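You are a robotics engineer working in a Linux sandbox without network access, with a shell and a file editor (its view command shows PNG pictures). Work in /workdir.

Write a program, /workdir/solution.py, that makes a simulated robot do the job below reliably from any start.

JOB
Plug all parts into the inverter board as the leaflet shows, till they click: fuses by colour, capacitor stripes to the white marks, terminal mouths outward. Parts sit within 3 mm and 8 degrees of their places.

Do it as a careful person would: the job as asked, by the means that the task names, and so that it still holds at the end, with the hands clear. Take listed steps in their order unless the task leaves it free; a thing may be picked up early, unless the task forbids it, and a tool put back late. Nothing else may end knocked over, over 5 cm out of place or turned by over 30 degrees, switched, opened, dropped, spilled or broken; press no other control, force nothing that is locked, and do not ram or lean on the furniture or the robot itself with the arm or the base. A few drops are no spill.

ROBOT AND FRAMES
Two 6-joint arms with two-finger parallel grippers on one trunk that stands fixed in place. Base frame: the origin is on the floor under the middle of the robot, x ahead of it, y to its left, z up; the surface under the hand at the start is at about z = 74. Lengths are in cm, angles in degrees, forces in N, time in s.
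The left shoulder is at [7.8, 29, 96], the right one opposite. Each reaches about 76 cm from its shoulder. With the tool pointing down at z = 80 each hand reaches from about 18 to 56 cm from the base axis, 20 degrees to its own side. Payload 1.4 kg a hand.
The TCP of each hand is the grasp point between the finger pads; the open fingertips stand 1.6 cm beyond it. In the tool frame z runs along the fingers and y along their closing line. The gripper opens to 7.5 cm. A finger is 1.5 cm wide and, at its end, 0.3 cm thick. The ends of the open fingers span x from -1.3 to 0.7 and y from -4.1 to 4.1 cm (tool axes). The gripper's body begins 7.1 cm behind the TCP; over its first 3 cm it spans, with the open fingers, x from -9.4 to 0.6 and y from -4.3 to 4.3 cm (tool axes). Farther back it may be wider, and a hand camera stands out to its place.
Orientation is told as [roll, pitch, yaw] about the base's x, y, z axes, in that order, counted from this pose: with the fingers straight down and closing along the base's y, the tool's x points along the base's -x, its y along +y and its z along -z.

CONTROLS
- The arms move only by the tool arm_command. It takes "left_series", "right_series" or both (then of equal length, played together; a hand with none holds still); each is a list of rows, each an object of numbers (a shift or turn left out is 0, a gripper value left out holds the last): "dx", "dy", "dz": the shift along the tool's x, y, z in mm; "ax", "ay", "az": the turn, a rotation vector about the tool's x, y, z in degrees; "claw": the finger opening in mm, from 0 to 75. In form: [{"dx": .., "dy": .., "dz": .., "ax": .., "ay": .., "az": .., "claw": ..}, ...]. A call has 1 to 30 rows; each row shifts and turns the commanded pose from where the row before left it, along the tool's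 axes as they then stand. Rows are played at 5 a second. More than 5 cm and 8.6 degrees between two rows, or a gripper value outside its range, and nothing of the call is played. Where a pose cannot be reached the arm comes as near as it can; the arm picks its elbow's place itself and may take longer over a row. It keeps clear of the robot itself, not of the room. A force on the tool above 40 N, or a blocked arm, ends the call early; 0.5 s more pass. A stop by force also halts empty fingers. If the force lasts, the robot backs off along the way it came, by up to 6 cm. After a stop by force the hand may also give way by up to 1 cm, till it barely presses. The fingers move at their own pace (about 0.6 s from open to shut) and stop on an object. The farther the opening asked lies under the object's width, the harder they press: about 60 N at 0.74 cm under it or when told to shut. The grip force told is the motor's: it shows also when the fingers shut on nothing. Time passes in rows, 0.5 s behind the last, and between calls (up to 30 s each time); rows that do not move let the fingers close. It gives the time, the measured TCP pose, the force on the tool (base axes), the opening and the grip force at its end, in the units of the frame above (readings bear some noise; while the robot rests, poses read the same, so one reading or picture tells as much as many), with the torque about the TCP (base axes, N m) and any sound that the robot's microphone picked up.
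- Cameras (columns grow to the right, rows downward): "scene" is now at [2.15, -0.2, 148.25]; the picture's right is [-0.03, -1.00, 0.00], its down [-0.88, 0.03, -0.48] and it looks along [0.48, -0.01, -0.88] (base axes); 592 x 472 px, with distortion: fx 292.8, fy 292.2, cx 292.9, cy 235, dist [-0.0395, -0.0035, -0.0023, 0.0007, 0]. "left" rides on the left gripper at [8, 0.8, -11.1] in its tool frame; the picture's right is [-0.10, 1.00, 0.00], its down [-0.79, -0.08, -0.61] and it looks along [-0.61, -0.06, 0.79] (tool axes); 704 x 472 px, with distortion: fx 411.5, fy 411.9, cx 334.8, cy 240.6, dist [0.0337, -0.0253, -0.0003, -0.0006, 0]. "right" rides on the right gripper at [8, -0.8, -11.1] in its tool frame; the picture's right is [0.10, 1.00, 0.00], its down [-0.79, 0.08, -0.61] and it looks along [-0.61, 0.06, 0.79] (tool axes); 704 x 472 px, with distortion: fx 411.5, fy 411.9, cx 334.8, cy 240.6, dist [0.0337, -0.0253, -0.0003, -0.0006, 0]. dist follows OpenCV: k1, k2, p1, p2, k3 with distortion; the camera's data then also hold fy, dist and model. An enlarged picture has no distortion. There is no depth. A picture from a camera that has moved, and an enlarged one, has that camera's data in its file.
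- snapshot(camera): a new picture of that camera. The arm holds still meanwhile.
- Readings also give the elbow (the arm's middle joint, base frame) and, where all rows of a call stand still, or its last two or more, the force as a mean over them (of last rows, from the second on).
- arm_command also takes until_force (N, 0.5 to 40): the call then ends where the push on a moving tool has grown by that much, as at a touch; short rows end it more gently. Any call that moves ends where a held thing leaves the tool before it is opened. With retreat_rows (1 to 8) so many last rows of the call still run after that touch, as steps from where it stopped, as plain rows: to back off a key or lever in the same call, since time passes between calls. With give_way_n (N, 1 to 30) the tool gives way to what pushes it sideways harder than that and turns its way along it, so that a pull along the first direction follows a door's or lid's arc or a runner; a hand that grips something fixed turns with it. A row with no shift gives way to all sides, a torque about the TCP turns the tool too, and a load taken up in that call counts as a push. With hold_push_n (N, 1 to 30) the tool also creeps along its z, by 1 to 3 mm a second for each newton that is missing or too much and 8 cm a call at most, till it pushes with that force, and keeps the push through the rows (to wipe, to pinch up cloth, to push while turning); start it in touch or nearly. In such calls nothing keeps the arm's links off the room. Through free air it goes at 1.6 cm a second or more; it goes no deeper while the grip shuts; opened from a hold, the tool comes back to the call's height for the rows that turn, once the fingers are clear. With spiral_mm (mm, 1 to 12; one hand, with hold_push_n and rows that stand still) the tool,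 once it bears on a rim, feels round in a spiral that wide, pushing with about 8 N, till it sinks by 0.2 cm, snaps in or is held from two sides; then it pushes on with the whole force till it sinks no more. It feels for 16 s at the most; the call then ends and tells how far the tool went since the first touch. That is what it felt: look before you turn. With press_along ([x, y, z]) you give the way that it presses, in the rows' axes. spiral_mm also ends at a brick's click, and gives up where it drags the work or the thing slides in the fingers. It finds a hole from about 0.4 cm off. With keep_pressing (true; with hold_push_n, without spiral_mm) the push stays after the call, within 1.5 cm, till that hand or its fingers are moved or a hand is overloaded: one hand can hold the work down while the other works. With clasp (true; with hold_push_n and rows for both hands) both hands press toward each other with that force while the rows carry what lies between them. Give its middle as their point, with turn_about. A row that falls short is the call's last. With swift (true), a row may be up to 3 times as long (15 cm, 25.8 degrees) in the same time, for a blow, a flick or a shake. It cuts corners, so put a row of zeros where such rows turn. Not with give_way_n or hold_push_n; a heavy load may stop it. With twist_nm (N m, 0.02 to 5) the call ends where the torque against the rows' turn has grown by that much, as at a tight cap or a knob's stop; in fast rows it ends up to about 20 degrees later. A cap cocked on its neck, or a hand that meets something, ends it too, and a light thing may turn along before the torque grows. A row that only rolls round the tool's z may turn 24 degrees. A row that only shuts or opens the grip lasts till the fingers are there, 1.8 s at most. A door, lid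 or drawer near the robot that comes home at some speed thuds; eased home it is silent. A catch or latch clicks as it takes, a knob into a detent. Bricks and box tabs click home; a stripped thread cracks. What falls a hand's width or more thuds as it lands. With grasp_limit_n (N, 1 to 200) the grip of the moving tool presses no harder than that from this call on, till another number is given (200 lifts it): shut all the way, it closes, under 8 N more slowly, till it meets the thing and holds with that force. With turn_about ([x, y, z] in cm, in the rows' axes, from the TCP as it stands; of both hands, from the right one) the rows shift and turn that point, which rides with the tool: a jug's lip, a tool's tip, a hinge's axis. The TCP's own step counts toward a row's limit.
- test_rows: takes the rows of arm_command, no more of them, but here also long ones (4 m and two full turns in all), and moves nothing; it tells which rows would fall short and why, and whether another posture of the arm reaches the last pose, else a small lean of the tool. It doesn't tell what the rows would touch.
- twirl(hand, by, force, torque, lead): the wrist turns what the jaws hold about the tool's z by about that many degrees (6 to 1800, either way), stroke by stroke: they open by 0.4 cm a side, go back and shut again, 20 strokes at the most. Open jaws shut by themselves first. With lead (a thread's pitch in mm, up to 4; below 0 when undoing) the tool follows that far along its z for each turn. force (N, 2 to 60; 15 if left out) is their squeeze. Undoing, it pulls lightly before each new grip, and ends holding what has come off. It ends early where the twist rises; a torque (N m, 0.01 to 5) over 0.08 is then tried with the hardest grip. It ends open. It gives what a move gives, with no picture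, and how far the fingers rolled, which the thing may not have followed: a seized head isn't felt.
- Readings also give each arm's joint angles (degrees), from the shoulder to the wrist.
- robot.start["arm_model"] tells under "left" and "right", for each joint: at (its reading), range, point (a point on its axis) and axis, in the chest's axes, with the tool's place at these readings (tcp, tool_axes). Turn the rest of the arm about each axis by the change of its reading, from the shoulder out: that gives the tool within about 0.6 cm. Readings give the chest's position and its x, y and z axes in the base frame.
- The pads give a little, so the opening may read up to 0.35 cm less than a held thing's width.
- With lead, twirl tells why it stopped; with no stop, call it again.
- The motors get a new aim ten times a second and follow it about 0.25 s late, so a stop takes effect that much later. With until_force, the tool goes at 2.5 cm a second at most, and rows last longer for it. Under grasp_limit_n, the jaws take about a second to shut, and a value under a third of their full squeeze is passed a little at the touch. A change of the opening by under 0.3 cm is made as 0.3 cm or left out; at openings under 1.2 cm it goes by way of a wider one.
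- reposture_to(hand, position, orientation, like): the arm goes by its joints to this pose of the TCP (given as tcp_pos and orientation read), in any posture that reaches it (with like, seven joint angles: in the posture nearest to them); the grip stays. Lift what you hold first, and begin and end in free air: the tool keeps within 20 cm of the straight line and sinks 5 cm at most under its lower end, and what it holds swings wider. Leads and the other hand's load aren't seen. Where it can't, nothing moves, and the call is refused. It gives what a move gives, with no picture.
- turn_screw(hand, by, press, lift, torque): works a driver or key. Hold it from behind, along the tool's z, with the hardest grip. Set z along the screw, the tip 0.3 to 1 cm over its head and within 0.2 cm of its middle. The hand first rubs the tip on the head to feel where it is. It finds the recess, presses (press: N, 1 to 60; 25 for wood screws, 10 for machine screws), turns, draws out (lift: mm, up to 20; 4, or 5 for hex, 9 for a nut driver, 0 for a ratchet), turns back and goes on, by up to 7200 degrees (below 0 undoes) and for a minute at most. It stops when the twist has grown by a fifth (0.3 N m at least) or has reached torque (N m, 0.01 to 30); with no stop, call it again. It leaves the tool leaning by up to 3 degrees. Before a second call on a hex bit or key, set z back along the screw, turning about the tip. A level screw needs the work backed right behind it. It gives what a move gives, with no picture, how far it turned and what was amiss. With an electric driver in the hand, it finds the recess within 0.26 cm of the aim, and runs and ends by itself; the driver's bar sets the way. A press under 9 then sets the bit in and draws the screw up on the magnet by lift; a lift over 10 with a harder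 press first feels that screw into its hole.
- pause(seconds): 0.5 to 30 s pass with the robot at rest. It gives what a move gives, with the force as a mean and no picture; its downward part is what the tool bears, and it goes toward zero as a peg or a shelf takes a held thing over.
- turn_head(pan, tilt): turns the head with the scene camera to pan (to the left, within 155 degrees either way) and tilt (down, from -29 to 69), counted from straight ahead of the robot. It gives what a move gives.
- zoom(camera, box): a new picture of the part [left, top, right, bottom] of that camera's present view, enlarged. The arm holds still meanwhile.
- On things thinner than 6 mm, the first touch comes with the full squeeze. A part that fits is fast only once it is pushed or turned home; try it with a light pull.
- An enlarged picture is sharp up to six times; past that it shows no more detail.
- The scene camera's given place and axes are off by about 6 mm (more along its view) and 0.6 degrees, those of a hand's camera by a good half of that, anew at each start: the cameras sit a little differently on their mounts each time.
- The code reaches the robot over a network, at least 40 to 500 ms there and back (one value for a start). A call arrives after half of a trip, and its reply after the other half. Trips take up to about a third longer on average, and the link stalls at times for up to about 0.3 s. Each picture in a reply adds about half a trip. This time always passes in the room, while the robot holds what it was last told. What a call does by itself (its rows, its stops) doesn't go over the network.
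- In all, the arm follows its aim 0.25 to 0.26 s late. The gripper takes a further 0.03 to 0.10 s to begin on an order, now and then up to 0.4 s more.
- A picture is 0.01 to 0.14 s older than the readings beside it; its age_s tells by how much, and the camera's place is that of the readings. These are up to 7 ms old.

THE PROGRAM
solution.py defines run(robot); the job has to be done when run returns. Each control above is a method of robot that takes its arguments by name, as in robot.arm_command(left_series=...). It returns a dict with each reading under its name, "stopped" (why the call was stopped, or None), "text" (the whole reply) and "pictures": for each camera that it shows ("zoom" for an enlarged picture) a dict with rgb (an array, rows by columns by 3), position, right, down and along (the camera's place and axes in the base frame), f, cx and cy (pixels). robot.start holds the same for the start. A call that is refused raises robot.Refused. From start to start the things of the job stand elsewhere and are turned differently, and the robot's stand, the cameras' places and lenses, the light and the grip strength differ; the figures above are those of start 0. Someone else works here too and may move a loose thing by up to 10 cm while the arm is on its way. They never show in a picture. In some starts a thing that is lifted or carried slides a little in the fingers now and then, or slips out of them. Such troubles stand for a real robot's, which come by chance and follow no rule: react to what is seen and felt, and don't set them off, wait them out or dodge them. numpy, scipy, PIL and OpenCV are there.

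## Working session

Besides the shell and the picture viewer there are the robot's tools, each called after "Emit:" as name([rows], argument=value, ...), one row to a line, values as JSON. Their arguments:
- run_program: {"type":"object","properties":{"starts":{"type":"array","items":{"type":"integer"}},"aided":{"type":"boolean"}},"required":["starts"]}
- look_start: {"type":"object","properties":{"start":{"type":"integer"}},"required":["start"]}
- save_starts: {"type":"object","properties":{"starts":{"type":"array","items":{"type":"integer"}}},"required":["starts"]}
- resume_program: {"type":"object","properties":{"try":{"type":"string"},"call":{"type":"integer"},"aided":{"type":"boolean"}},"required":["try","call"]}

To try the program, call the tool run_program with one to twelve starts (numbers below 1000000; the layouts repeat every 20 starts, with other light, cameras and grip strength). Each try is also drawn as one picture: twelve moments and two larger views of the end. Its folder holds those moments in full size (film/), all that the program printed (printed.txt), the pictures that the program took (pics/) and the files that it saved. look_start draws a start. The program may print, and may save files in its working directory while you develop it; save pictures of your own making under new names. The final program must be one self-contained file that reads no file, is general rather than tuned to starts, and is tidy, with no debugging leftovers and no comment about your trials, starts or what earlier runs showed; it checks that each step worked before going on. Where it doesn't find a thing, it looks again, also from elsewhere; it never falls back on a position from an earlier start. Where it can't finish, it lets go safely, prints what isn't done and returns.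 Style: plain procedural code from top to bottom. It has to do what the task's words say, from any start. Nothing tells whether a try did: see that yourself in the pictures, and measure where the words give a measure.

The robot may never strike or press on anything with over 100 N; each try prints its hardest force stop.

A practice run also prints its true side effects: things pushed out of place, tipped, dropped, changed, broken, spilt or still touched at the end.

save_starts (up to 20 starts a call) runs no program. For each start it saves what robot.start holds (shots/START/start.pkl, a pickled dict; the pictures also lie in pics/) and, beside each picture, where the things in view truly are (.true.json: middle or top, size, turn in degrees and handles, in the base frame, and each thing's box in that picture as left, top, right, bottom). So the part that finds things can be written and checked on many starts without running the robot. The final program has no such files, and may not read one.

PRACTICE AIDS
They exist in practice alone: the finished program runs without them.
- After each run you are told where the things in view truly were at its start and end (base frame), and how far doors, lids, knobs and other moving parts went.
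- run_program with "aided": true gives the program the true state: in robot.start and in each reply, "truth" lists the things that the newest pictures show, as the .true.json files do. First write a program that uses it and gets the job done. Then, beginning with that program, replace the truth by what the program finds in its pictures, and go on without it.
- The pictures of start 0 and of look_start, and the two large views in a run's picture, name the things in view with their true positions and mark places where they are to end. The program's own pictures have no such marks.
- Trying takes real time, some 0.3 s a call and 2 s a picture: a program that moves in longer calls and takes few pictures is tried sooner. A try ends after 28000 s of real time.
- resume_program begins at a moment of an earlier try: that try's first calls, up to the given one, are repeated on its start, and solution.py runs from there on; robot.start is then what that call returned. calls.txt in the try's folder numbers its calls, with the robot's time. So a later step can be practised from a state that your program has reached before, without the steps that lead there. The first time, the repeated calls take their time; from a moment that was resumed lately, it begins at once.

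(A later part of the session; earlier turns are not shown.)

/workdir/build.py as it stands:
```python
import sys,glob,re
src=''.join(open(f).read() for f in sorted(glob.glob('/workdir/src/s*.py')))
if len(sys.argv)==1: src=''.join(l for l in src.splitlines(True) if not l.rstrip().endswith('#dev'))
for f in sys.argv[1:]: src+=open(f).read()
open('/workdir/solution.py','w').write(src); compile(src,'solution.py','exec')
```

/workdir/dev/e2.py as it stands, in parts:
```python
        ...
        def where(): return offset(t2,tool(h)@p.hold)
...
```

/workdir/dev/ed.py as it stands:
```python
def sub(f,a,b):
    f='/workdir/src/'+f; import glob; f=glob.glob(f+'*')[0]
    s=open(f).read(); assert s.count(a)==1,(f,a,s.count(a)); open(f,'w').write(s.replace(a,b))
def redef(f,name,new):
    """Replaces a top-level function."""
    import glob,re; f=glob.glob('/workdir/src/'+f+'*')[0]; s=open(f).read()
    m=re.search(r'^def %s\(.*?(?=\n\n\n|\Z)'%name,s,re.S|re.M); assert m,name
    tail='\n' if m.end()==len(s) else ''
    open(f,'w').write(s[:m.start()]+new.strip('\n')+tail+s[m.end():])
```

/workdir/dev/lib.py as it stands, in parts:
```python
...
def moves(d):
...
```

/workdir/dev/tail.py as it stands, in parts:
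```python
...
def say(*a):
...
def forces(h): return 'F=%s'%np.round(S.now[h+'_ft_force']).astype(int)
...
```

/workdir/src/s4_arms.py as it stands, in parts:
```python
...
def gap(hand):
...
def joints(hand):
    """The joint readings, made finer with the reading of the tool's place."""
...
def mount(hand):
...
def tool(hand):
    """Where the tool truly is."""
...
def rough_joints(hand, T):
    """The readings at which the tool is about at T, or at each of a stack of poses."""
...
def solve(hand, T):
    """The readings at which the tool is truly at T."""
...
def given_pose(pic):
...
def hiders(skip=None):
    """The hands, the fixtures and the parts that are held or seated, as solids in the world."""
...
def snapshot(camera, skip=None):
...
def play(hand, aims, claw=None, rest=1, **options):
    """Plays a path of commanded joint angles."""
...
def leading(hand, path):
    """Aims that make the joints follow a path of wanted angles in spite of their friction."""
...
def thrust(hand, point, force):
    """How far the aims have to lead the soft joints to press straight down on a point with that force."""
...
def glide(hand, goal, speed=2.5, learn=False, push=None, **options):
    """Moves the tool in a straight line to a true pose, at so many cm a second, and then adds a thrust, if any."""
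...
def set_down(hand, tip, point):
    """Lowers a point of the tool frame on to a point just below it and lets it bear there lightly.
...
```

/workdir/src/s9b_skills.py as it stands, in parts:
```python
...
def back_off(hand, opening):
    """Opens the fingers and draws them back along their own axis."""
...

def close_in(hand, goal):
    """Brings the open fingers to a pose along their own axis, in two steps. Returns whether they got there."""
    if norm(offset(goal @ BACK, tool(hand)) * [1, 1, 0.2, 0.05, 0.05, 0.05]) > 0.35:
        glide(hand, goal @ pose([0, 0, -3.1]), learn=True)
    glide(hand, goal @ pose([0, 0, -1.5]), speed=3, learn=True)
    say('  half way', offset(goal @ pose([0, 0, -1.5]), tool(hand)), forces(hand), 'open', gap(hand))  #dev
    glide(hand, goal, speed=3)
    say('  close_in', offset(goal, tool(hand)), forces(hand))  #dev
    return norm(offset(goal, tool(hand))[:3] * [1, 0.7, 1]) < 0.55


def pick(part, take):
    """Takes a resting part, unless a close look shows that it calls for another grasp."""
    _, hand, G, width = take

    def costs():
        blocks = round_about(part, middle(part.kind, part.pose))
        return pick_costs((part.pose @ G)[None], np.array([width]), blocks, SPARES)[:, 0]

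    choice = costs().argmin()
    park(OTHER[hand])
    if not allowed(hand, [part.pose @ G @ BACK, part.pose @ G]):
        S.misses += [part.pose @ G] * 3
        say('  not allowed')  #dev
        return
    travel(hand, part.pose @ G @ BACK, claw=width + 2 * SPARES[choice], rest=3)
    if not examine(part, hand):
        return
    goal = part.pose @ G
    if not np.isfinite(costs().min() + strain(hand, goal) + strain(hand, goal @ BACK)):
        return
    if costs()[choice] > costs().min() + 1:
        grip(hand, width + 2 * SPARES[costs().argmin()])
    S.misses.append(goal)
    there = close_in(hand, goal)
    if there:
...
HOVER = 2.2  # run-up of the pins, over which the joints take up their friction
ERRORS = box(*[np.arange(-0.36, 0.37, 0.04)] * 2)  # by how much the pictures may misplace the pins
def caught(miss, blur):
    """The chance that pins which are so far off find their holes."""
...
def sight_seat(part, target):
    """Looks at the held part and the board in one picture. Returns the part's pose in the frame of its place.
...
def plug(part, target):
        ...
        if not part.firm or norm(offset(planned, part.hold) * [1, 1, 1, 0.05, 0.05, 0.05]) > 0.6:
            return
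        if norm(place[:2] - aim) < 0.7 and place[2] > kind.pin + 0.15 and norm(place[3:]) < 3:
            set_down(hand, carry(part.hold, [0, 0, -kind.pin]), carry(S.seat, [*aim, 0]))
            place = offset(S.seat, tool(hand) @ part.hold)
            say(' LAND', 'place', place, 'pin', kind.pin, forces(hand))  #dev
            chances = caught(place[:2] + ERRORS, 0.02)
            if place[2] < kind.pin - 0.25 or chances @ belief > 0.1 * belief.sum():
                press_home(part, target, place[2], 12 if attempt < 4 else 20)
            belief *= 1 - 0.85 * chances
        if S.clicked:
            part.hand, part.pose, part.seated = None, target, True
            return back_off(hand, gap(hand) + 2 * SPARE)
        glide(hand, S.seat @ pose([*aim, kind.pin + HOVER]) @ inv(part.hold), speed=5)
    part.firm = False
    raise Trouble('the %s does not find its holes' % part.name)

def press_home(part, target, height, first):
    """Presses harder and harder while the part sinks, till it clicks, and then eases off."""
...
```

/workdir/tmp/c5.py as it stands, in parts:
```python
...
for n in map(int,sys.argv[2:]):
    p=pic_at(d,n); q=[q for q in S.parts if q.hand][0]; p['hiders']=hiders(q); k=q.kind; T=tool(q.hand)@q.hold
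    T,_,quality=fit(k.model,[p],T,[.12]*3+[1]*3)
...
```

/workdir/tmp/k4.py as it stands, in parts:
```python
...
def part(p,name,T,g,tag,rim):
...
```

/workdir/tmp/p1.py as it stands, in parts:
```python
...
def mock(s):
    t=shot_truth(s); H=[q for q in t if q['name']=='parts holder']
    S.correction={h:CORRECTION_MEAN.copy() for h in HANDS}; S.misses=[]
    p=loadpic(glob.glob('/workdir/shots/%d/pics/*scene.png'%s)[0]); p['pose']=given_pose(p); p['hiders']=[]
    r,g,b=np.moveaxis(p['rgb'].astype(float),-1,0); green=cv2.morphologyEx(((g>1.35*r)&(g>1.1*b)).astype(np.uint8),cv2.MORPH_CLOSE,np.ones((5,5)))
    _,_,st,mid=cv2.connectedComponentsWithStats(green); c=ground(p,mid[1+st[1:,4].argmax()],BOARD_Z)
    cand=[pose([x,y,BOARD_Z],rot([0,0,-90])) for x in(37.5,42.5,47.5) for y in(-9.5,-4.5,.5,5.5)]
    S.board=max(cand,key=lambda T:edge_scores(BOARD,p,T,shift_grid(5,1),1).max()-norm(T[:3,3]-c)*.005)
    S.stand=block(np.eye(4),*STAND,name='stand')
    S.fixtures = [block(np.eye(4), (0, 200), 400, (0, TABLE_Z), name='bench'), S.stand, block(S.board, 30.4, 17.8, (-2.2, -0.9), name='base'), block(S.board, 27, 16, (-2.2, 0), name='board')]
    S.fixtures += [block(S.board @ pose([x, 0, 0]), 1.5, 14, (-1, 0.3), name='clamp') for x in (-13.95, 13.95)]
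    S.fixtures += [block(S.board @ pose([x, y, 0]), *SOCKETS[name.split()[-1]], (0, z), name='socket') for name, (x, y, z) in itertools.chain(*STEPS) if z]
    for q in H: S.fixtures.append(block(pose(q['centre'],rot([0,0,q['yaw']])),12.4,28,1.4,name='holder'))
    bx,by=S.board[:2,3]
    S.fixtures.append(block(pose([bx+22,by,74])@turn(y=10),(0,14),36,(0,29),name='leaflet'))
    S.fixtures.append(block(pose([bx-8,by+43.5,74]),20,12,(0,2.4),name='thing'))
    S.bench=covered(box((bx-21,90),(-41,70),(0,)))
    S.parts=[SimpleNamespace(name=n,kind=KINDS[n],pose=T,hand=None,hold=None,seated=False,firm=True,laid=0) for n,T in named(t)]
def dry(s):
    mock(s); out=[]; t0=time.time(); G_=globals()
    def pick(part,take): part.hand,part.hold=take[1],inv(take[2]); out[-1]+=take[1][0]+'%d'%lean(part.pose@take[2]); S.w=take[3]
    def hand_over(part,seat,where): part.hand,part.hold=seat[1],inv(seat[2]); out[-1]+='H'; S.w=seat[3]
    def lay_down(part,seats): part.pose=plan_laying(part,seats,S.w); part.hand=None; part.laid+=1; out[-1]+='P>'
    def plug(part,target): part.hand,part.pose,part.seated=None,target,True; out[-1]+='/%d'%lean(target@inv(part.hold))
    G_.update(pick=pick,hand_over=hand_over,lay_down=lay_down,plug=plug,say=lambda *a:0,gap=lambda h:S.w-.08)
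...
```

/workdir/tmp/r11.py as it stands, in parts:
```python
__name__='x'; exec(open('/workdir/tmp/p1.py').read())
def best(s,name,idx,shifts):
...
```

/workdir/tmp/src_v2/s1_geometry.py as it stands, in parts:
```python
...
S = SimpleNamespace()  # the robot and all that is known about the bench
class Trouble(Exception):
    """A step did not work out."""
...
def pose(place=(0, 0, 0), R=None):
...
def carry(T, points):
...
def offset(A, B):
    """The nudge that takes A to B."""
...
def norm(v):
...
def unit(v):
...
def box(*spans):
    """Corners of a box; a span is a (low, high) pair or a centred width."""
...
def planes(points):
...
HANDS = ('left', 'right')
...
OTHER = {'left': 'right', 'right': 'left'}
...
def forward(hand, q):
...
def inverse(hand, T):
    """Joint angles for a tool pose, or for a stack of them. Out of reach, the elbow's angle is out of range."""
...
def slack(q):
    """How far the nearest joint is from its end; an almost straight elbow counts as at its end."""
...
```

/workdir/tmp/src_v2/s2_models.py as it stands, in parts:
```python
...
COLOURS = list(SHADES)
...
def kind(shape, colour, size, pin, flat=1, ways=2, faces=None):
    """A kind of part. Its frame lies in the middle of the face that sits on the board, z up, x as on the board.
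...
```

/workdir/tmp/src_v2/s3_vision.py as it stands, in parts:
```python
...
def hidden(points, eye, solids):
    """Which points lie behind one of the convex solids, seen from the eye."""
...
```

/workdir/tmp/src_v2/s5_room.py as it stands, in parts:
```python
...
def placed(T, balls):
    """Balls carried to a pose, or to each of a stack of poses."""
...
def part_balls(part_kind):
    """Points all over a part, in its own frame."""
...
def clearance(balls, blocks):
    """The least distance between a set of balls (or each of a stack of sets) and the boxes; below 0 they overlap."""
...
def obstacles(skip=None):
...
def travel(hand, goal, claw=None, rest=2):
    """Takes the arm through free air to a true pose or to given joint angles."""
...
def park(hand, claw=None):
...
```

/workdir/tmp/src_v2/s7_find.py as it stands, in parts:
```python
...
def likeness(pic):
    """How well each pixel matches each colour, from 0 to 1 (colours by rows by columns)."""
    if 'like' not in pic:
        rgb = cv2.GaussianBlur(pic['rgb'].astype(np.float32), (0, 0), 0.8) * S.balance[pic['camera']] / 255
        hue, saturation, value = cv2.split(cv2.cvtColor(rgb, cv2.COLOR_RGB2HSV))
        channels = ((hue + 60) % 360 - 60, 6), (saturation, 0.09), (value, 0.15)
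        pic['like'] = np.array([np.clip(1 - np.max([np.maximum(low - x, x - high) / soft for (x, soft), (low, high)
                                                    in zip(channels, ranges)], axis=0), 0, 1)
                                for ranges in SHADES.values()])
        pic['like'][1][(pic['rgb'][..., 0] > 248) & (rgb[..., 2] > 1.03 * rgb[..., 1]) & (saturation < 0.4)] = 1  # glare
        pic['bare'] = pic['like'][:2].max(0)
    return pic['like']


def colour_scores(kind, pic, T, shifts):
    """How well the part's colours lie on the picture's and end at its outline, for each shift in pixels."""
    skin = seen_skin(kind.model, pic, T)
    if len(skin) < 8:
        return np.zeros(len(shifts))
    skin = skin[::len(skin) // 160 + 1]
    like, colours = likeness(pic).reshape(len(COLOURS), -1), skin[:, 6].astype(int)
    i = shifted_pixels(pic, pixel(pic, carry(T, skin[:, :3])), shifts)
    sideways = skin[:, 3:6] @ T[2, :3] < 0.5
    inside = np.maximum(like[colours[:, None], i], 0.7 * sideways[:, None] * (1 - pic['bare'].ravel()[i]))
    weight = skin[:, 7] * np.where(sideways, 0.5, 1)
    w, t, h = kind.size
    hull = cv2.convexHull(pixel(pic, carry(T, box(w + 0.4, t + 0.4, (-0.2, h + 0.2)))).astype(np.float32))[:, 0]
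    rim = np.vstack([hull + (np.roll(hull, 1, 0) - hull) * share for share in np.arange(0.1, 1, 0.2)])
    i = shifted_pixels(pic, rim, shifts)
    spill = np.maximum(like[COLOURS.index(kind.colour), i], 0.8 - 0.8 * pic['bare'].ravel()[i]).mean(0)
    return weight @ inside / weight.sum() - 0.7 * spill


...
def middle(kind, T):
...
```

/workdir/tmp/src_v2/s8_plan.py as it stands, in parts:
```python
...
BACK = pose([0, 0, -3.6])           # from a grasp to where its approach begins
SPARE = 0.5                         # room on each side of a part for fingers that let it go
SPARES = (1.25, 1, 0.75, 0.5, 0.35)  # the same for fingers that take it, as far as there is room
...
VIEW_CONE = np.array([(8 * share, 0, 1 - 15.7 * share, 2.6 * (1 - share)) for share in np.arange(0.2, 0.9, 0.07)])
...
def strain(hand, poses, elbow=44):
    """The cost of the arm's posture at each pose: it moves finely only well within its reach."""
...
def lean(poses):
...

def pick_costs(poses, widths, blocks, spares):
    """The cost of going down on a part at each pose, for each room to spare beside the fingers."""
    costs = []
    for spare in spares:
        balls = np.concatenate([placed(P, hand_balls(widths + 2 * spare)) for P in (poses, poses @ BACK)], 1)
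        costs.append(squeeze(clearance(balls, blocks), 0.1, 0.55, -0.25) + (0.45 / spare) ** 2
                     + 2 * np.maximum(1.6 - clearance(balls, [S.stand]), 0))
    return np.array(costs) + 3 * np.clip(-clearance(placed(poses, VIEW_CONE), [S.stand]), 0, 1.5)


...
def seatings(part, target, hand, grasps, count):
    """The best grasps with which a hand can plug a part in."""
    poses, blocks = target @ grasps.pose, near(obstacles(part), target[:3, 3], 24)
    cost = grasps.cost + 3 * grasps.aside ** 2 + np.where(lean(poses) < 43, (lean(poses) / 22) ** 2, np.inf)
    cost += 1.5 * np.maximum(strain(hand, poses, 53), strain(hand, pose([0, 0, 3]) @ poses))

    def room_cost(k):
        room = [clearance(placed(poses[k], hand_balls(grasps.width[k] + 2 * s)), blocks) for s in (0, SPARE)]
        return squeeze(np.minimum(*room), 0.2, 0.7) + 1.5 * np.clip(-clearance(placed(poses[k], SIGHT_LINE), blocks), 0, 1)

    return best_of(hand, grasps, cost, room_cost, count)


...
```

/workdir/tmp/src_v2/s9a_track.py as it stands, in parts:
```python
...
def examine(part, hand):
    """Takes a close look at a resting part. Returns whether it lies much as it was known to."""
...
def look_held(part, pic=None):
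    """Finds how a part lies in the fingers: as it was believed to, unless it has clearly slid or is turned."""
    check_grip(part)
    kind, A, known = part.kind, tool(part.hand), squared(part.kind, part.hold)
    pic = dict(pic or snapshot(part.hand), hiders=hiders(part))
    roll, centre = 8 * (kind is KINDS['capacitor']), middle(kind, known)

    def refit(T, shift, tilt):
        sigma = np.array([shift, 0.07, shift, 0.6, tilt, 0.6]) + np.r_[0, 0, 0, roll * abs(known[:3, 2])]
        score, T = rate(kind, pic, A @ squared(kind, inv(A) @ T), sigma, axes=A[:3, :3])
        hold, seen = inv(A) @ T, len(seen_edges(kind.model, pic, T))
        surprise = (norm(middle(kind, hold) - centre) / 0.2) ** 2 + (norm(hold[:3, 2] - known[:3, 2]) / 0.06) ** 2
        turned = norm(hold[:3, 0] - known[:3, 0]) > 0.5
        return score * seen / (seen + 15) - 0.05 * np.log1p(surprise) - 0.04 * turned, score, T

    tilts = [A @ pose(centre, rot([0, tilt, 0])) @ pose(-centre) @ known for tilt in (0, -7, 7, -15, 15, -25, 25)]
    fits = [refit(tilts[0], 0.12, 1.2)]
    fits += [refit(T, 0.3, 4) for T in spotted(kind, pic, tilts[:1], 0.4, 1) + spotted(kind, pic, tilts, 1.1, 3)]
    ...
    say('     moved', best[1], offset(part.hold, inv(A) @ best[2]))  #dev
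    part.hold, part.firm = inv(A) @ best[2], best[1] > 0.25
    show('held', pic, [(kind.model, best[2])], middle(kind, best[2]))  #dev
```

```bash
cd /workdir; export OMP_NUM_THREADS=1; cat > tmp/c6.py <<'E'
exec(open('/workdir/dev/lib.py').read())
d='runs/020_start14'; M=moves(d)
c=pickle.load(open(sorted(glob.glob(d+'/c0*.pkl'))[0],'rb')); S.mount,S.correction=c['mount'],c['correction']; print(S.correction['left'])
for n in (92,137,155,160,309,312,315,333,374,414):
    t=pickle.load(open(d+'/p%04d.pkl'%n,'rb')); p=t[0]; h=p['camera']; q=M[max(i for i in M if i<n)][h][0]
    read=given_pose(p)@inv(S.mount[h]); qi=inverse(h,read)
    print(n,'q',q,'fk->read',offset(forward(h,q),read),'qi-q',qi-q,'age',p.get('age_s'))
E
python3 tmp/c6.py
```

```text
[ 0.04 -0.13 -0.44  4.46  0.98  1.43  0.    0.05  0.01  0.41  0.1   0.    2.39  0.54 -0.75  0.23 -0.79 -0.    0.28 -0.33 -0.27  0.06  0.12 -0.07]
92 q [ 38.86  63.16  45.31  62.44  81.11 -51.9 ] fk->read [ 0.02  0.19  0.01 -0.02 -0.01 -0.07] qi-q [-0.15  0.58 -1.11  0.53 -0.02 -0.08] age 0.045
137 q [ 39.58  65.84  40.1   66.18  82.41 -51.5 ] fk->read [ 0.03  0.19  0.02 -0.02  0.06 -0.  ] qi-q [-0.14  0.75 -1.42  0.71  0.04 -0.14] age 0.037
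155 q [ 40.39  70.37  30.81  70.85  84.6  -51.09] fk->read [ 0.02  0.22  0.01 -0.05  0.02 -0.02] qi-q [-0.15  1.2  -2.38  1.17  0.03 -0.13] age 0.053
160 q [ 40.4   72.71  25.39  73.67  85.   -50.9 ] fk->read [0.04 0.2  0.06 0.01 0.03 0.02] qi-q [-0.15  1.81 -3.53  1.76 -0.   -0.18] age 0.026
309 q [37.28 69.61 36.2  50.79 90.81  6.  ] fk->read [-0.05  0.08  0.06 -0.05  0.01  0.01] qi-q [-0.07  0.4  -0.7   0.31  0.02 -0.07] age 0.031
312 q [36.97 72.09 31.4  53.3  90.81  6.  ] fk->read [-0.03  0.04  0.07 -0.08  0.01  0.03] qi-q [-0.02  0.46 -0.8   0.37  0.07 -0.05] age 0.031
315 q [37.2  73.5  27.21 55.11 91.    6.2 ] fk->read [-0.08  0.06  0.08 -0.05 -0.11  0.03] qi-q [-0.05  0.54 -0.95  0.31  0.04 -0.08] age 0.028
333 q [37.29 69.63 34.8  51.88 91.1   6.3 ] fk->read [-0.04  0.05  0.11 -0.01 -0.06  0.02] qi-q [-0.06  0.34 -0.47  0.07 -0.01 -0.08] age 0.036
374 q [37.28 72.18 30.42 53.47 91.31  6.8 ] fk->read [-0.03  0.07  0.06 -0.05  0.05  0.02] qi-q [-0.07  0.48 -0.86  0.43  0.02 -0.08] age 0.022
414 q [32.93 58.81 55.85 41.75 89.99  3.1 ] fk->read [-0.02  0.06  0.12 -0.03 -0.06 -0.04] qi-q [-0.06  0.2  -0.12 -0.13  0.01 -0.01] age 0.035
```

```bash
cd /workdir; export OMP_NUM_THREADS=1; cat > tmp/c7.py <<'E'
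exec(open('/workdir/dev/lib.py').read())
for d in sorted(glob.glob('runs/01[5-9]*')+glob.glob('runs/020*')):
    f=sorted(glob.glob(d+'/c0*.pkl'))
    if not f: continue
    c=pickle.load(open(f[0],'rb'))
    for h in HANDS: k=c['correction'][h]; print(d[5:],h[0],'board',c['board'][:2,3],'off',k[:6].round(1),'give',k[7:11],'base',k[12:18].round(1))
E
python3 tmp/c7.py
```

```text
016_start13 l board [37.34  0.54] off [-0.3  0.   0.   0.2  0.2  0. ] give [0.04 0.02 0.38 0.1 ] base [-0.3 -0.2 -0.3  0.1 -0.8  0.1]
016_start13 r board [37.34  0.54] off [-0.1 -0.2  0.2  1.7 -1.9 -1.4] give [0.02 0.04 0.31 0.23] base [ 1.  -0.3 -0.3 -0.3 -0.4 -0.1]
016_start6 l board [ 46.56 -10.2 ] off [-0.7  0.3 -1.3  3.2 -0.1 -3.6] give [ 0.12 -0.03  0.1   0.17] base [-0.7 -1.1  0.1  0.  -0.5  0.4]
016_start6 r board [ 46.56 -10.2 ] off [ 0.6  0.   0.3  1.8  2.6 -0.9] give [0.02 0.03 0.31 0.23] base [ 0.1 -0.5 -0.1 -0.  -0.2  0.3]
016_start7 l board [46.97 -3.69] off [-0.2 -0.2 -0.  -0.  -0.7 -2. ] give [0.04 0.02 0.37 0.21] base [-0.6  0.7 -0.4  0.3 -0.8  0.1]
016_start7 r board [46.97 -3.69] off [ 0.4 -0.2 -0.3 -4.   0.8 -0.2] give [0.06 0.01 0.29 0.14] base [-2.2  0.5  0.1 -0.2 -0.4  0.3]
016_start9 l board [42.22 -8.96] off [-0.1 -0.3 -0.7 -3.6 -1.3  4.5] give [ 0.09 -0.    0.23  0.05] base [-1.9  1.4 -0.1 -0.  -0.6  0.1]
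016_start9 r board [42.22 -8.96] off [-0.5  0.1  0.4 -1.7 -1.3 -0.5] give [0.03 0.03 0.36 0.16] base [-0.8  0.7  0.2 -0.5 -0.6 -0.2]
017_start14 l board [48.47 -3.91] off [ 0.1 -0.2 -0.5  4.5  1.   1.4] give [0.06 0.01 0.4  0.09] base [ 2.4  0.6 -0.7  0.2 -0.7 -0. ]
017_start14 r board [48.47 -3.91] off [ 0.2 -0.5 -0.6 -2.2  1.5 -1.4] give [0.05 0.01 0.27 0.22] base [-0.2  0.8 -0.1  0.1  0.   0.1]
017_start3 l board [43.31  0.93] off [ 0.2 -0.3 -0.1 -1.3  0.7  0.4] give [0.05 0.04 0.38 0.2 ] base [ 0.3  0.4 -0.1  0.2 -0.7 -0.1]
017_start3 r board [43.31  0.93] off [ 0.2  0.   0.2  0.4  1.7 -2.1] give [0.04 0.04 0.32 0.26] base [ 0.9  1.  -0.3 -0.2 -1.2  0.1]
017_start6 l board [ 46.56 -10.19] off [-0.7  0.1 -1.   3.4  0.3 -3.6] give [ 0.05 -0.02  0.22  0.13] base [-0.6 -1.2 -0.5 -0.1 -0.3  0.2]
017_start6 r board [ 46.56 -10.19] off [ 0.6  0.   0.2  1.8  2.5 -0.9] give [0.02 0.02 0.35 0.26] base [ 0.1 -0.5 -0.1 -0.  -0.2  0.3]
017_start8 l board [37.94 -3.01] off [-0.8 -0.1  0.3 -1.9 -1.3  3. ] give [0.04 0.05 0.36 0.16] base [-0.6  1.4 -0.   0.3 -0.8  0.4]
017_start8 r board [37.94 -3.01] off [ 0.4  0.1 -0.3  0.2 -0.   0.1] give [0.04 0.04 0.28 0.24] base [ 0.8  1.1 -0.1 -0.1 -0.6  0.2]
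020_start14 l board [48.46 -3.92] off [ 0.  -0.1 -0.4  4.5  1.   1.4] give [0.05 0.01 0.41 0.1 ] base [ 2.4  0.5 -0.8  0.2 -0.8 -0. ]
020_start14 r board [48.46 -3.92] off [ 0.1 -0.4 -0.5 -2.2  1.3 -1.6] give [0.05 0.   0.18 0.17] base [-0.3  1.  -0.1  0.2 -0.2  0. ]
020_start3 l board [43.3   0.93] off [ 0.2 -0.1 -0.  -1.4  0.6  0.5] give [0.05 0.06 0.42 0.26] base [ 0.3  0.4 -0.1  0.2 -0.7 -0.1]
020_start3 r board [43.3   0.93] off [ 0.2  0.1  0.1  0.4  1.8 -2.2] give [0.03 0.04 0.31 0.19] base [ 0.9  1.  -0.3 -0.2 -1.1  0.1]
020_start5 l board [42.83 -3.97] off [ 0.  -0.2 -0.8  4.2  0.8 -6. ] give [0.07 0.01 0.47 0.09] base [ 1.5  0.1 -0.7  0.6 -1.   0. ]
020_start5 r board [42.83 -3.97] off [ 0.3  0.   0.2  0.8  2.2 -2. ] give [0.04 0.04 0.35 0.25] base [ 0.8  1.  -0.1 -0.1 -0.7  0.2]
```

```bash
cd /workdir; cat > tmp/e6.py <<'E'
import sys; sys.path.insert(0,'/workdir/dev')
from ed import *
redef('s8','strain','''def strain(hand, poses, bent=46):
    """The cost of the arm's posture at each pose: it moves finely only well within its reach.

    A wrist that is truly pitched more than it reads goes with an elbow that is truly straighter than it reads.
    """
    q = rough_joints(hand, poses)
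    elbow = rough_joints(hand, pose([max(0.33 * S.correction[hand][3], 0), 0, 0]) @ poses)[..., 2]
    cost = (np.maximum(14 - slack(q), 0) / 8) ** 2 + (np.maximum(bent - elbow, 0) / 11) ** 2
    return np.where((slack(q) > 1) & (elbow > bent - 30), cost, np.inf)
''')
sub('s8','strain(hand, poses, 53)','strain(hand, poses, 57)')
sub('s8','''    return np.array(costs) + 3 * np.clip(-clearance(placed(poses, VIEW_CONE), [S.stand]), 0, 1.5)
''','''    return np.array(costs) + 3 * np.clip(-view_room(poses, blocks), 0, 1.5)
''')
sub('s8','''def pick_costs(''','''def view_room(poses, blocks):
    """How clear the camera's view of a resting part is, from where the approach to each pose begins."""
    return np.minimum(clearance(placed(poses, VIEW_CONE), [S.stand]),
                      clearance(placed(poses, VIEW_CONE * [1, 1, 1, 0.5]), blocks))


def pick_costs(''')
redef('s9b','close_in','''def close_in(hand, goal):
    """Brings the open fingers to a pose along their own axis, in steps. Returns whether they got there."""
    if norm(offset(goal @ BACK, tool(hand)) * [1, 1, 0.2, 0.05, 0.05, 0.05]) > 0.35:
        glide(hand, goal @ pose([0, 0, -3.1]), learn=True)
    glide(hand, goal @ pose([0, 0, -1.5]), speed=3, learn=True)
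    say('  half way', offset(goal @ pose([0, 0, -1.5]), tool(hand)), forces(hand), 'open', gap(hand))  #dev
    for _ in range(2):
        glide(hand, goal, speed=3)
        say('  close_in', offset(goal, tool(hand)), forces(hand))  #dev
        miss = offset(goal, tool(hand))[:3]
        if norm(miss * [1, 0.7, 0.8]) < 0.4:
            break
    return norm(miss * [1, 0.7, 0.8]) < 0.55
''')
sub('s9b','''    travel(hand, part.pose @ G @ BACK, claw=width + 2 * SPARES[choice], rest=3)
    if not examine(part, hand):
''','''    travel(hand, lookout(part, hand, part.pose @ G @ BACK), claw=width + 2 * SPARES[choice], rest=3)
    if not examine(part, hand):
''')
sub('s9b','''def pick(part, take):''','''def lookout(part, hand, T):
    """Pose T, raised as far as the camera needs to see the part over what stands in front of it."""
    points = carry(part.pose, part_balls(part.kind)[:27, :3])
    points = (points + middle(part.kind, part.pose)) / 2
    solids = [planes(carry(B, box(*(2 * half)))) for B, half, name in obstacles(part) if name not in ('bench', 'holder')]
    poses = [T] + [P for P in (pose([0, 0, 4]) @ T, pose([0, 0, 8]) @ T) if np.isfinite(strain(hand, P))]
    return min(poses, key=lambda P: hidden(points, (P @ mount(hand))[:3, 3], solids).mean() + 0.03 * P[2, 3])


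def pick(part, take):''')
redef('s9b','plug','''def next_aim(view, high, misses):
    """Where the holes most likely are, given the places where the pins have not gone in.

    The pictures tell least about the part's distance. Pins that touch too high show how far along the view it is off.
    """
    places, unsure = high * view + ERRORS, unit(view)
    belief = (1 + (ERRORS @ unsure / 0.11) ** 2 / 4 + (ERRORS @ [-unsure[1], unsure[0]] / 0.06) ** 2 / 4) ** -3
    for miss in misses:
        belief *= 1 - 0.7 * caught(places - miss, 0.02)
    return places[(caught(ERRORS[:, None] - ERRORS, 0.04) @ belief).argmax()]


def plug(part, target):
    """Sets the pins down where the picture shows their holes, or else close by, and presses the part home."""
    hand, pin, planned = part.hand, part.kind.pin, part.hold
    park(OTHER[hand])
    travel(hand, pose([0, 0, pin + HOVER]) @ target @ inv(part.hold), rest=3)
    S.seat, S.clicked = target, False
    view = carry(inv(target), (tool(hand) @ mount(hand))[:3, 3]) - [0, 0, pin + HOVER]
    high, gap_left, misses = 0, 0.7, []
    for attempt in range(16):
        aim = next_aim(view[:2] / view[2], high, misses)
        glide(hand, S.seat @ pose([*aim, pin + high + gap_left]) @ inv(part.hold), learn=True)
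        place = sight_seat(part, target) - [0, 0, pin, 0, 0, 0]
        say(' ABOVE', attempt, 'aim', aim, 'place', place + [0, 0, pin, 0, 0, 0], 'seat', offset(target, S.seat), 'lean', lean(tool(hand)), 'u', view[:2] / view[2], 'high', high)  #dev
        if not part.firm or norm(offset(planned, part.hold) * [1, 1, 1, 0.05, 0.05, 0.05]) > 0.6 \\
                or not np.isfinite(strain(hand, target @ inv(part.hold), 57)):
            return
        if place[2] < high + 0.2:
            gap_left = min(gap_left + 0.35, 1.4)
        elif norm(place[:2] - aim) < 0.7 and norm(place[3:]) < 3:
            set_down(hand, carry(part.hold, [0, 0, -pin]), carry(S.seat, [*aim, high]))
            landed = offset(S.seat, tool(hand) @ part.hold)
            say(' LAND', 'place', landed, 'pin', pin, forces(hand))  #dev
            pressed = press_home(part, target, landed[2], pin + high, 20 if attempt % 4 == 3 else 12)
            misses += [landed[:2], pressed[:2]]
            higher = np.clip(pressed[2] - pin - 0.03, -0.7, 0.7) - high
            high += higher * (0.9 if higher > 0 else 0.4)
        if S.clicked:
            part.hand, part.pose, part.seated = None, target, True
            return back_off(hand, gap(hand) + 2 * SPARE)
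        glide(hand, S.seat @ pose([*aim, pin + high + HOVER]) @ inv(part.hold), speed=5)
    part.firm = False
    raise Trouble('the %s does not find its holes' % part.name)
''')
redef('s9b','press_home','''def press_home(part, target, height, touching, first):
    """Presses harder and harder while the part sinks below its touching height, till it clicks, and then eases off.

    Returns where the part was last seen, in the frame of its place.
    """
    hand, place = part.hand, np.array([0, 0, height])
    for force in (first, 22, 30):
        bottom = pose([0, 0, -np.clip(place[2], 0, 0.4)]) @ tool(hand)
        start, push = S.aim[hand], thrust(hand, (tool(hand) @ part.hold)[:3, 3], force)
        end = leading(hand, [solve(hand, bottom)])[-1] + push
        try:
            play(hand, [start + (end - start) * share for share in (0.25, 0.5, 0.75, 1)], rest=2)
        except Trouble:
            if not S.clicked:
                raise
        if not S.clicked:
            place = sight_seat(part, target)
            say(' PRESS', force, 'place', place, forces(hand), S.clicked)  #dev
        else: say(' PRESS', force, 'snap', forces(hand))  #dev
        if S.clicked or place[2] > touching - (0.15 if force < 22 else 0.3):
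            break
    play(hand, [(S.aim[hand] + joints(hand)) / 2, joints(hand)], rest=0)
    return place
''')
sub('s7','''        pic['like'] = np.array([''','''        if pic['camera'] != 'scene':  # a part's colours stay vivid in the shade of the fingers
            np.maximum(value, 0.6 * (saturation > 0.68) * (value > 0.12), out=value)
        pic['like'] = np.array([''')
sub('s7','''    spill = np.maximum(like[COLOURS.index(kind.colour), i], 0.8 - 0.8 * pic['bare'].ravel()[i]).mean(0)
''','''    clutter = 0.8 * (1 - pic['bare'].ravel()[i]) * ('held' not in pic)
    spill = np.maximum(like[COLOURS.index(kind.colour), i], clutter).mean(0)
''')
sub('s9a',"pic = dict(pic or snapshot(part.hand), hiders=hiders(part))","pic = dict(pic or snapshot(part.hand), hiders=hiders(part), held=True)")
E
python3 tmp/e6.py; export OMP_NUM_THREADS=1; sed -i "s/p\['hiders'\]=hiders(q);/p['hiders']=hiders(q); p['held']=1;/" tmp/c5.py; python3 tmp/c5.py runs/020_start5 658 661 666 768 771 780 124 149 256 347 477 519 735 855 871
```

```text
658 orange fuse quality 0.35 colour 1.00 like 0.97 edges 60 [15.92 22.5  25.92  0.72  0.81  0.91  0.23  0.44  0.95]
661 orange fuse quality 0.45 colour 0.96 like 0.97 edges 57 [24.26 25.63 26.89  0.8   0.86  0.92  0.22  0.38  0.76]
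666 orange fuse quality 0.39 colour 0.89 like 0.94 edges 57 [24.43 25.74 26.93  0.79  0.86  0.91  0.2   0.37  0.72]
768 yellow fuse quality 0.47 colour 0.58 like 0.64 edges 75 [35.96 45.54 47.28  0.56  0.8   0.83  0.13  0.54  0.69]
771 yellow fuse quality 0.51 colour 0.53 like 0.60 edges 82 [31.02 46.51 51.99  0.38  0.81  0.95  0.15  0.3   0.48]
780 yellow fuse quality 0.54 colour 0.50 like 0.58 edges 84 [30.16 47.07 50.21  0.36  0.81  0.93  0.17  0.32  0.56]
124 transformer quality 0.53 colour 0.93 like 0.89 edges 303 [ 59.32 178.44 214.12   0.04   0.11   0.35   0.18   0.3    0.4 ]
149 capacitor quality 0.68 colour 0.93 like 0.77 edges 170 [ 79.03 208.49 217.62   0.07   0.4    0.79   0.27   0.47   0.76]
256 heat sink quality 0.51 colour 0.73 like 0.61 edges 452 [134.39 160.95 215.01   0.1    0.17   0.23   0.37   0.45   0.47]
347 driver quality 0.62 colour 0.39 like 0.46 edges 194 [  2.25  12.96 338.68   0.06   0.45   0.59   0.16   0.35   0.57]
477 relay quality 0.55 colour 0.30 like 0.58 edges 151 [201.81 218.7  228.87   0.06   0.09   0.21   0.13   0.36   0.4 ]
519 relay quality 0.52 colour 0.25 like 0.32 edges 123 [191.67 205.47 216.85   0.11   0.16   0.2    0.22   0.28   0.39]
735 green fuse quality 0.50 colour 0.40 like 0.58 edges 73 [118.75 138.67 182.37   0.19   0.54   0.61   0.14   0.26   0.35]
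855 terminal quality 0.49 colour 0.49 like 0.93 edges 121 [ 90.66 134.85 136.34   0.11   0.6    0.64   0.19   0.55   0.58]
871 terminal quality 0.52 colour 0.40 like 0.90 edges 130 [128.17 130.67 134.77   0.22   0.57   0.58   0.21   0.55   0.58]
```

```bash
cd /workdir; export OMP_NUM_THREADS=1; python3 - <<'E'
import sys; sys.path.insert(0,'/workdir/dev')
from ed import *
sub('s9a','best[1] > 0.25','best[1] > 0.38')
sub('s9b','''            part.hand, part.pose, part.seated = None, target, True
            return back_off(hand, gap(hand) + 2 * SPARE)
''','''            part.hand, part.pose, part.seated = None, target, True
            back_off(hand, gap(hand) + 2 * SPARE)
            part.seated = S.clicked
            return
''')
s=open('/workdir/tmp/p1.py').read()
s=s.replace("S.misses=[]\n","S.misses=[]\n    for h in HANDS: o=float(os.environ.get('OFF',0)); S.correction[h][3]=o; S.correction[h][12]=.33*o\n")
s=s.replace("out[-1]+='/%d'%lean(target@inv(part.hold))","out[-1]+='/%d,%d'%(lean(target@inv(part.hold)),rough_joints(h,target@inv(part.hold))[2])").replace("def plug(part,target): ","def plug(part,target): h=part.hand; ")
s=s.replace("out[-1]+=take[1][0]+'%d'%lean(part.pose@take[2])","out[-1]+=take[1][0]+'%d'%lean(part.pose@take[2])+('(%.0f)'%take[0])*(take[0]>5)")
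open('/workdir/tmp/p1.py','w').write(s)
E
OFF=4.5 python3 tmp/p1.py 14 7 6 5 10 12; OFF=-4 python3 tmp/p1.py 7 3
```

```text
Traceback (most recent call last):
  File "/workdir/tmp/p1.py", line 43, in <module>
    for s in map(int,sys.argv[1:]): dry(s)
                                    ~~~^^^
  File "/workdir/tmp/p1.py", line 36, in dry
    pass_on(part,target,seats) if part else fetch(name,seats)
                                            ~~~~~^^^^^^^^^^^^
  File "<string>", line 2081, in fetch
  File "/workdir/tmp/p1.py", line 24, in pick
    def pick(part,take): part.hand,part.hold=take[1],inv(take[2]); out[-1]+=take[1][0]+'%d'%lean(part.pose@take[2])+('(%.0f)'%take[0])*(take[0]>5); S.w=take[3]
                                                                                                                    ~~~~~~~~~~~~~~~~~~^^~~~~~~~~~~
TypeError: can't multiply sequence by non-int of type 'numpy.bool'
Traceback (most recent call last):
  File "/workdir/tmp/p1.py", line 43, in <module>
    for s in map(int,sys.argv[1:]): dry(s)
                                    ~~~^^^
  File "/workdir/tmp/p1.py", line 36, in dry
    pass_on(part,target,seats) if part else fetch(name,seats)
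                                            ~~~~~^^^^^^^^^^^^
  File "<string>", line 2081, in fetch
  File "/workdir/tmp/p1.py", line 24, in pick
    def pick(part,take): part.hand,part.hold=take[1],inv(take[2]); out[-1]+=take[1][0]+'%d'%lean(part.pose@take[2])+('(%.0f)'%take[0])*(take[0]>5); S.w=take[3]
                                                                                                                    ~~~~~~~~~~~~~~~~~~^^~~~~~~~~~~
TypeError: can't multiply sequence by non-int of type 'numpy.bool'
```

```bash
cd /workdir; export OMP_NUM_THREADS=1; sed -i 's/\*(take\[0\]>5)/*int(take[0]>5)/' tmp/p1.py; OFF=4.5 python3 tmp/p1.py 14 7 6 5 10 12; OFF=-4 python3 tmp/p1.py 7 3
```

```text
14 [47.5 -4.5] 29s chok:l1H/10,57 tran:r19/19,57 capa:l30/30,65 capa:l10H/30,68 capa:l20P>r10H/19,67 heat:r29(6)P>l0H/10,71 driv:r48(10)H/30,69 rela:l10H/10,71 rela:r0H/40,59 oran:l3H/10,80 gree:l0/0,64 yell:l0/0,77 term:r0/0,71 term:r0P>l10H/10,103
7 [47.5 -4.5] 25s chok:l9H/10,57 tran:r10H/10,70 capa:l30/30,65 capa:l10H/30,68 capa:r0H/19,67 heat:r54(17)P>l0H/10,71 driv:r19H/19,56 rela:r0/0,62 rela:l36(7)P>l0H/0,72 oran:l10/10,62 gree:l3H/10,68 yell:l3H/19,69 term:r0/0,71 term:r0/0,90
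6 [47.5 -9.5] 19s chok:l9H/0,61 tran:r0H/19,69 capa:r20/19,64 capa:l30/30,65 capa:l30H/30,68 heat:l42(10)P>l0H/0,72 driv:l11H/10,101 rela:r10H/40,61 oran:r0/0,83 gree:l33H/10,82 yell:l0/0,62 term:r0/0,76 term:r0P>l10H/10,108
5 [42.5 -4.5] 11s chok:l9H/0,65 tran:r0H/0,77 capa:r10/10,64 capa:l0/0,63 capa:l30H/30,68 heat:r20H/40,61 driv:r10H/10,56 rela:l0H/0,78 rela:r20H/30,60 oran:l0/0,65 gree:l3H/10,83 yell:l3H/10,70 term:r0/0,90 term:r0/0,105
10 [42.5  0.5] 13s chok:r10H/0,74 tran:r19/19,56 capa:l0/0,63 capa:l0/0,74 capa:l14H/30,57 heat:l0H/10,69 driv:r0/0,87 rela:l10H/19,91 rela:r20H/19,66 oran:l0/0,81 gree:l0/0,93 yell:l0/0,102 term:r0/0,83 term:r0/0,98
12 [42.5 -4.5] 11s chok:l0H/0,63 tran:l40H/40,96 capa:l19/19,63 capa:l0/0,63 capa:l24H/19,56 heat:l10H/10,79 driv:r10(5)H/10,56 rela:l0H/0,78 rela:r10H/30,60 oran:l0/0,65 gree:l0/0,80 yell:l0/0,91 term:r0/0,90 term:r0/0,105
7 [47.5 -4.5] 9s chok:l9H/19,58 tran:r10H/10,57 capa:l30/30,52 capa:l10H/30,56 capa:r0H/19,53 heat:FAIL(no heat sink is within reach [array([ 75., -27.])])
3 [42.5  0.5] 14s chok:r0H/0,63 tran:r53(9)H/19,102 capa:l10/10,56 capa:l0/0,62 capa:r14H/10,68 heat:r19H/30,56 driv:r0/0,78 rela:r0H/10,57 rela:r20H/19,57 oran:l3H/10,74 gree:l3H/10,58 yell:l0/0,95 term:r0/0,72 term:r0/0,90
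```

```bash
cd /workdir; python3 build.py dev/tail.py dev/f1.py
```

```text
(no output)
```

Emit:
run_program(starts=[14,5,8,9])

```text
start 14: the program ran to its end; ended at 1492 s after 701 calls; force stops 0; side effects: none; picture: runs/022_start14/film.png
truly, at the start (base frame, cm): smoothing capacitor middle [63.7, 31.8, 75.2], turned -9.0 degrees; smoothing capacitor middle [46.7, 13.6, 75.2], turned 88.0 degrees; smoothing capacitor middle [45.9, 18.3, 77.0], turned -88.0 degrees; heat sink middle [62.4, -11.3, 75.2], turned 18.0 degrees; drive transformer middle [49.1, -25.8, 76.5], turned -90.0 degrees; ring choke middle [30.2, -1.6, 74.8], turned 128.0 degrees; changeover relay middle [31.4, -12.9, 75.0], turned 67.0 degrees; changeover relay middle [43.7, -39.1, 75.0], turned 6.0 degrees; blade fuse middle [31.3, 24.5, 75.9], turned -88.0 degrees; blade fuse middle [45.7, 25.1, 75.9], turned -88.0 degrees; blade fuse middle [30.7, 11.2, 74.4], turned -28.0 degrees; driver module middle [61.7, -2.2, 74.6], turned -102.0 degrees; terminal plug middle [49.1, -32.6, 75.9], turned -90.0 degrees; terminal plug middle [32.3, -18.8, 74.8], turned -89.0 degrees; multimeter middle [33.5, 51.5, 75.1], turned -90.0 degrees; tray middle [39.5, 39.0, 75.1], turned -90.0 degrees
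truly, at the end (base frame, cm): smoothing capacitor middle [52.7, 0.7, 77.9], turned -90.0 degrees; smoothing capacitor middle [52.7, 5.5, 77.9], turned -90.0 degrees; smoothing capacitor middle [52.7, -4.2, 77.9], turned -90.0 degrees; heat sink middle [52.9, -11.0, 77.5], turned -90.0 degrees; drive transformer middle [47.3, 5.0, 77.4], turned -90.0 degrees; ring choke middle [47.3, -0.9, 77.6], turned -90.0 degrees; changeover relay middle [47.5, -6.5, 78.5], turned -90.0 degrees; changeover relay middle [47.5, -11.6, 78.5], turned -90.0 degrees; blade fuse middle [42.7, 5.7, 78.0], turned -90.0 degrees; blade fuse middle [42.7, 1.3, 78.1], turned -90.0 degrees; blade fuse middle [42.7, -3.2, 78.1], turned -90.0 degrees; driver module middle [42.5, -9.5, 78.2], turned -90.0 degrees; terminal plug middle [47.7, -16.3, 77.7], turned -90.0 degrees; terminal plug middle [42.7, -16.3, 77.7], turned -90.0 degrees; multimeter middle [33.5, 51.5, 75.1], turned -90.0 degrees; tray middle [39.5, 39.0, 75.1], turned -90.0 degrees
Trying again: the capacitor is not where it was
Trying again: the driver is not where it was
Trying again: the left hand missed the terminal
All parts are plugged in.

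start 5: the program ran to its end; ended at 1390 s after 807 calls; force stops 0; side effects: none; picture: runs/022_start5/film.png
truly, at the start (base frame, cm): smoothing capacitor middle [64.9, 28.5, 75.2], turned 170.0 degrees; smoothing capacitor middle [34.3, 13.7, 77.0], turned -86.0 degrees; smoothing capacitor middle [41.5, 14.2, 77.0], turned -86.0 degrees; heat sink middle [57.3, -11.8, 75.2], turned -95.0 degrees; drive transformer middle [30.5, -4.4, 75.5], turned 9.0 degrees; ring choke middle [57.0, 18.9, 74.8], turned 106.0 degrees; changeover relay middle [57.7, -27.4, 75.0], turned -84.0 degrees; changeover relay middle [29.3, -13.0, 75.0], turned 112.0 degrees; blade fuse middle [29.9, 29.3, 74.4], turned 112.0 degrees; blade fuse middle [54.2, 31.7, 74.4], turned -179.0 degrees; blade fuse middle [27.1, 13.1, 75.9], turned -86.0 degrees; driver module middle [53.6, -19.4, 74.6], turned 83.0 degrees; terminal plug middle [42.2, -33.9, 75.9], turned -90.0 degrees; terminal plug middle [27.8, -34.0, 75.9], turned -90.0 degrees; parts holder middle [37.6, 17.3, 74.7], turned -86.0 degrees; parts holder middle [38.6, -30.6, 74.7], turned -90.0 degrees
truly, at the end (base frame, cm): smoothing capacitor middle [47.7, 5.5, 77.9], turned -90.0 degrees; smoothing capacitor middle [47.7, -4.1, 77.9], turned -90.0 degrees; smoothing capacitor middle [47.7, 0.7, 77.9], turned -90.0 degrees; heat sink middle [47.9, -11.0, 77.5], turned -90.0 degrees; drive transformer middle [42.3, 5.0, 77.4], turned -90.0 degrees; ring choke middle [42.3, -0.9, 77.6], turned -90.0 degrees; changeover relay middle [42.5, -11.5, 78.5], turned -90.0 degrees; changeover relay middle [42.5, -6.5, 78.5], turned -90.0 degrees; blade fuse middle [37.7, 5.7, 78.1], turned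 -90.0 degrees; blade fuse middle [37.7, 1.3, 78.1], turned 90.0 degrees; blade fuse middle [37.7, -3.1, 78.1], turned -90.0 degrees; driver module middle [37.5, -9.5, 78.2], turned -90.0 degrees; terminal plug middle [37.7, -16.3, 77.6], turned -90.0 degrees; terminal plug middle [42.7, -16.3, 77.7], turned -90.0 degrees; multimeter middle [28.5, 51.5, 75.1], turned -90.0 degrees; tray middle [34.5, 39.0, 75.1], turned -90.0 degrees
Trying again: the right arm did not arrive
Trying again: the grip on the heat sink missed
Trying again: the heat sink is not where it was
Trying again: the green fuse does not find its holes
All parts are plugged in.

start 8: the program ran to its end; ended at 1400 s after 702 calls; force stops 1, the hardest at 40 N; side effects: none; picture: runs/022_start8/film.png
truly, at the start (base frame, cm): smoothing capacitor middle [54.9, 26.6, 75.2], turned -38.0 degrees; smoothing capacitor middle [31.9, 16.8, 77.0], turned -90.0 degrees; smoothing capacitor middle [41.7, 12.6, 75.2], turned 88.0 degrees; heat sink middle [60.0, -32.5, 75.2], turned -149.0 degrees; drive transformer middle [54.9, -15.6, 75.5], turned -103.0 degrees; ring choke middle [20.6, 0.3, 74.8], turned 11.0 degrees; changeover relay middle [54.4, -21.7, 75.0], turned 112.0 degrees; changeover relay middle [52.5, -4.3, 75.0], turned 161.0 degrees; blade fuse middle [26.9, 30.1, 74.4], turned 83.0 degrees; blade fuse middle [39.1, 23.6, 75.9], turned -90.0 degrees; blade fuse middle [24.7, 16.8, 75.9], turned -90.0 degrees; driver module middle [22.4, -15.6, 74.6], turned 6.0 degrees; terminal plug middle [36.9, -33.4, 75.9], turned -99.0 degrees; terminal plug middle [22.6, -31.2, 75.9], turned -99.0 degrees; parts holder middle [33.8, -29.5, 74.7], turned -99.0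 degrees; parts holder middle [35.5, 20.2, 74.7], turned -90.0 degrees
truly, at the end (base frame, cm): smoothing capacitor middle [42.7, 0.7, 77.9], turned -90.0 degrees; smoothing capacitor middle [42.7, -4.1, 77.9], turned -90.0 degrees; smoothing capacitor middle [42.7, 5.5, 77.9], turned -90.0 degrees; heat sink middle [42.9, -11.0, 77.5], turned -90.0 degrees; drive transformer middle [37.3, 5.0, 77.4], turned -90.0 degrees; ring choke middle [37.3, -0.8, 77.7], turned -90.0 degrees; changeover relay middle [37.5, -6.5, 78.5], turned -90.0 degrees; changeover relay middle [37.5, -11.5, 78.5], turned -90.0 degrees; blade fuse middle [32.7, 5.7, 78.0], turned -90.0 degrees; blade fuse middle [32.7, 1.3, 78.0], turned -90.0 degrees; blade fuse middle [32.7, -3.1, 78.0], turned -90.0 degrees; driver module middle [32.5, -9.5, 78.2], turned -90.0 degrees; terminal plug middle [37.7, -16.3, 77.7], turned -90.0 degrees; terminal plug middle [32.7, -16.3, 77.7], turned -90.0 degrees; multimeter middle [23.5, 51.5, 75.1], turned -90.0 degrees; fuse tin middle [34.0, 50.5, 75.0], turned -90.0 degrees
Trying again: the grip on the choke missed
Trying again: the grip on the choke missed
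Trying again: the capacitor is not where it was
All parts are plugged in.

start 9: the program ran to its end; ended at 1359 s after 565 calls; force stops 0; side effects: none; picture: runs/022_start9/film.png
truly, at the start (base frame, cm): smoothing capacitor middle [51.3, 18.6, 77.0], turned -90.0 degrees; smoothing capacitor middle [36.9, 11.8, 77.0], turned -90.0 degrees; smoothing capacitor middle [39.4, 7.2, 75.2], turned -96.0 degrees; heat sink middle [58.2, -5.1, 75.2], turned 43.0 degrees; ring choke middle [63.3, 16.1, 74.8], turned -113.0 degrees; changeover relay middle [57.8, -14.5, 75.0], turned -44.0 degrees; changeover relay middle [25.2, -20.6, 75.0], turned 72.0 degrees; blade fuse middle [29.7, 18.6, 75.9], turned -90.0 degrees; blade fuse middle [51.3, 24.8, 74.4], turned 24.0 degrees; blade fuse middle [24.0, 4.3, 74.4], turned -167.0 degrees; driver module middle [32.2, -4.5, 74.9], turned -105.0 degrees; terminal plug middle [47.4, -39.4, 75.9], turned -88.0 degrees; terminal plug middle [33.0, -39.9, 75.9], turned -88.0 degrees; multimeter middle [28.5, 46.5, 75.1], turned -90.0 degrees; fuse tin middle [39.0, 45.5, 75.0], turned -90.0 degrees; tray middle [34.5, 34.0, 75.1], turned -90.0 degrees
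truly, at the end (base frame, cm): smoothing capacitor middle [47.7, -4.3, 77.9], turned -90.0 degrees; smoothing capacitor middle [47.7, -9.1, 77.9], turned -90.0 degrees; smoothing capacitor middle [47.7, 0.5, 77.9], turned -90.0 degrees; heat sink middle [47.9, -16.0, 77.5], turned -90.0 degrees; drive transformer middle [42.3, 0.0, 77.4], turned -90.0 degrees; ring choke middle [42.3, -5.9, 77.6], turned -90.0 degrees; changeover relay middle [42.5, -16.5, 78.5], turned -90.0 degrees; changeover relay middle [42.5, -11.5, 78.5], turned -90.0 degrees; blade fuse middle [37.7, 0.7, 78.0], turned -90.0 degrees; blade fuse middle [37.7, -3.7, 78.0], turned -90.0 degrees; blade fuse middle [37.7, -8.1, 78.0], turned -90.0 degrees; driver module middle [37.5, -14.5, 78.2], turned -90.0 degrees; terminal plug middle [37.7, -21.3, 77.7], turned -90.0 degrees; terminal plug middle [42.7, -21.3, 77.7], turned -90.0 degrees; multimeter middle [28.5, 46.5, 75.1], turned -90.0 degrees; fuse tin middle [39.0, 45.5, 75.0], turned -90.0 degrees
All parts are plugged in.
```

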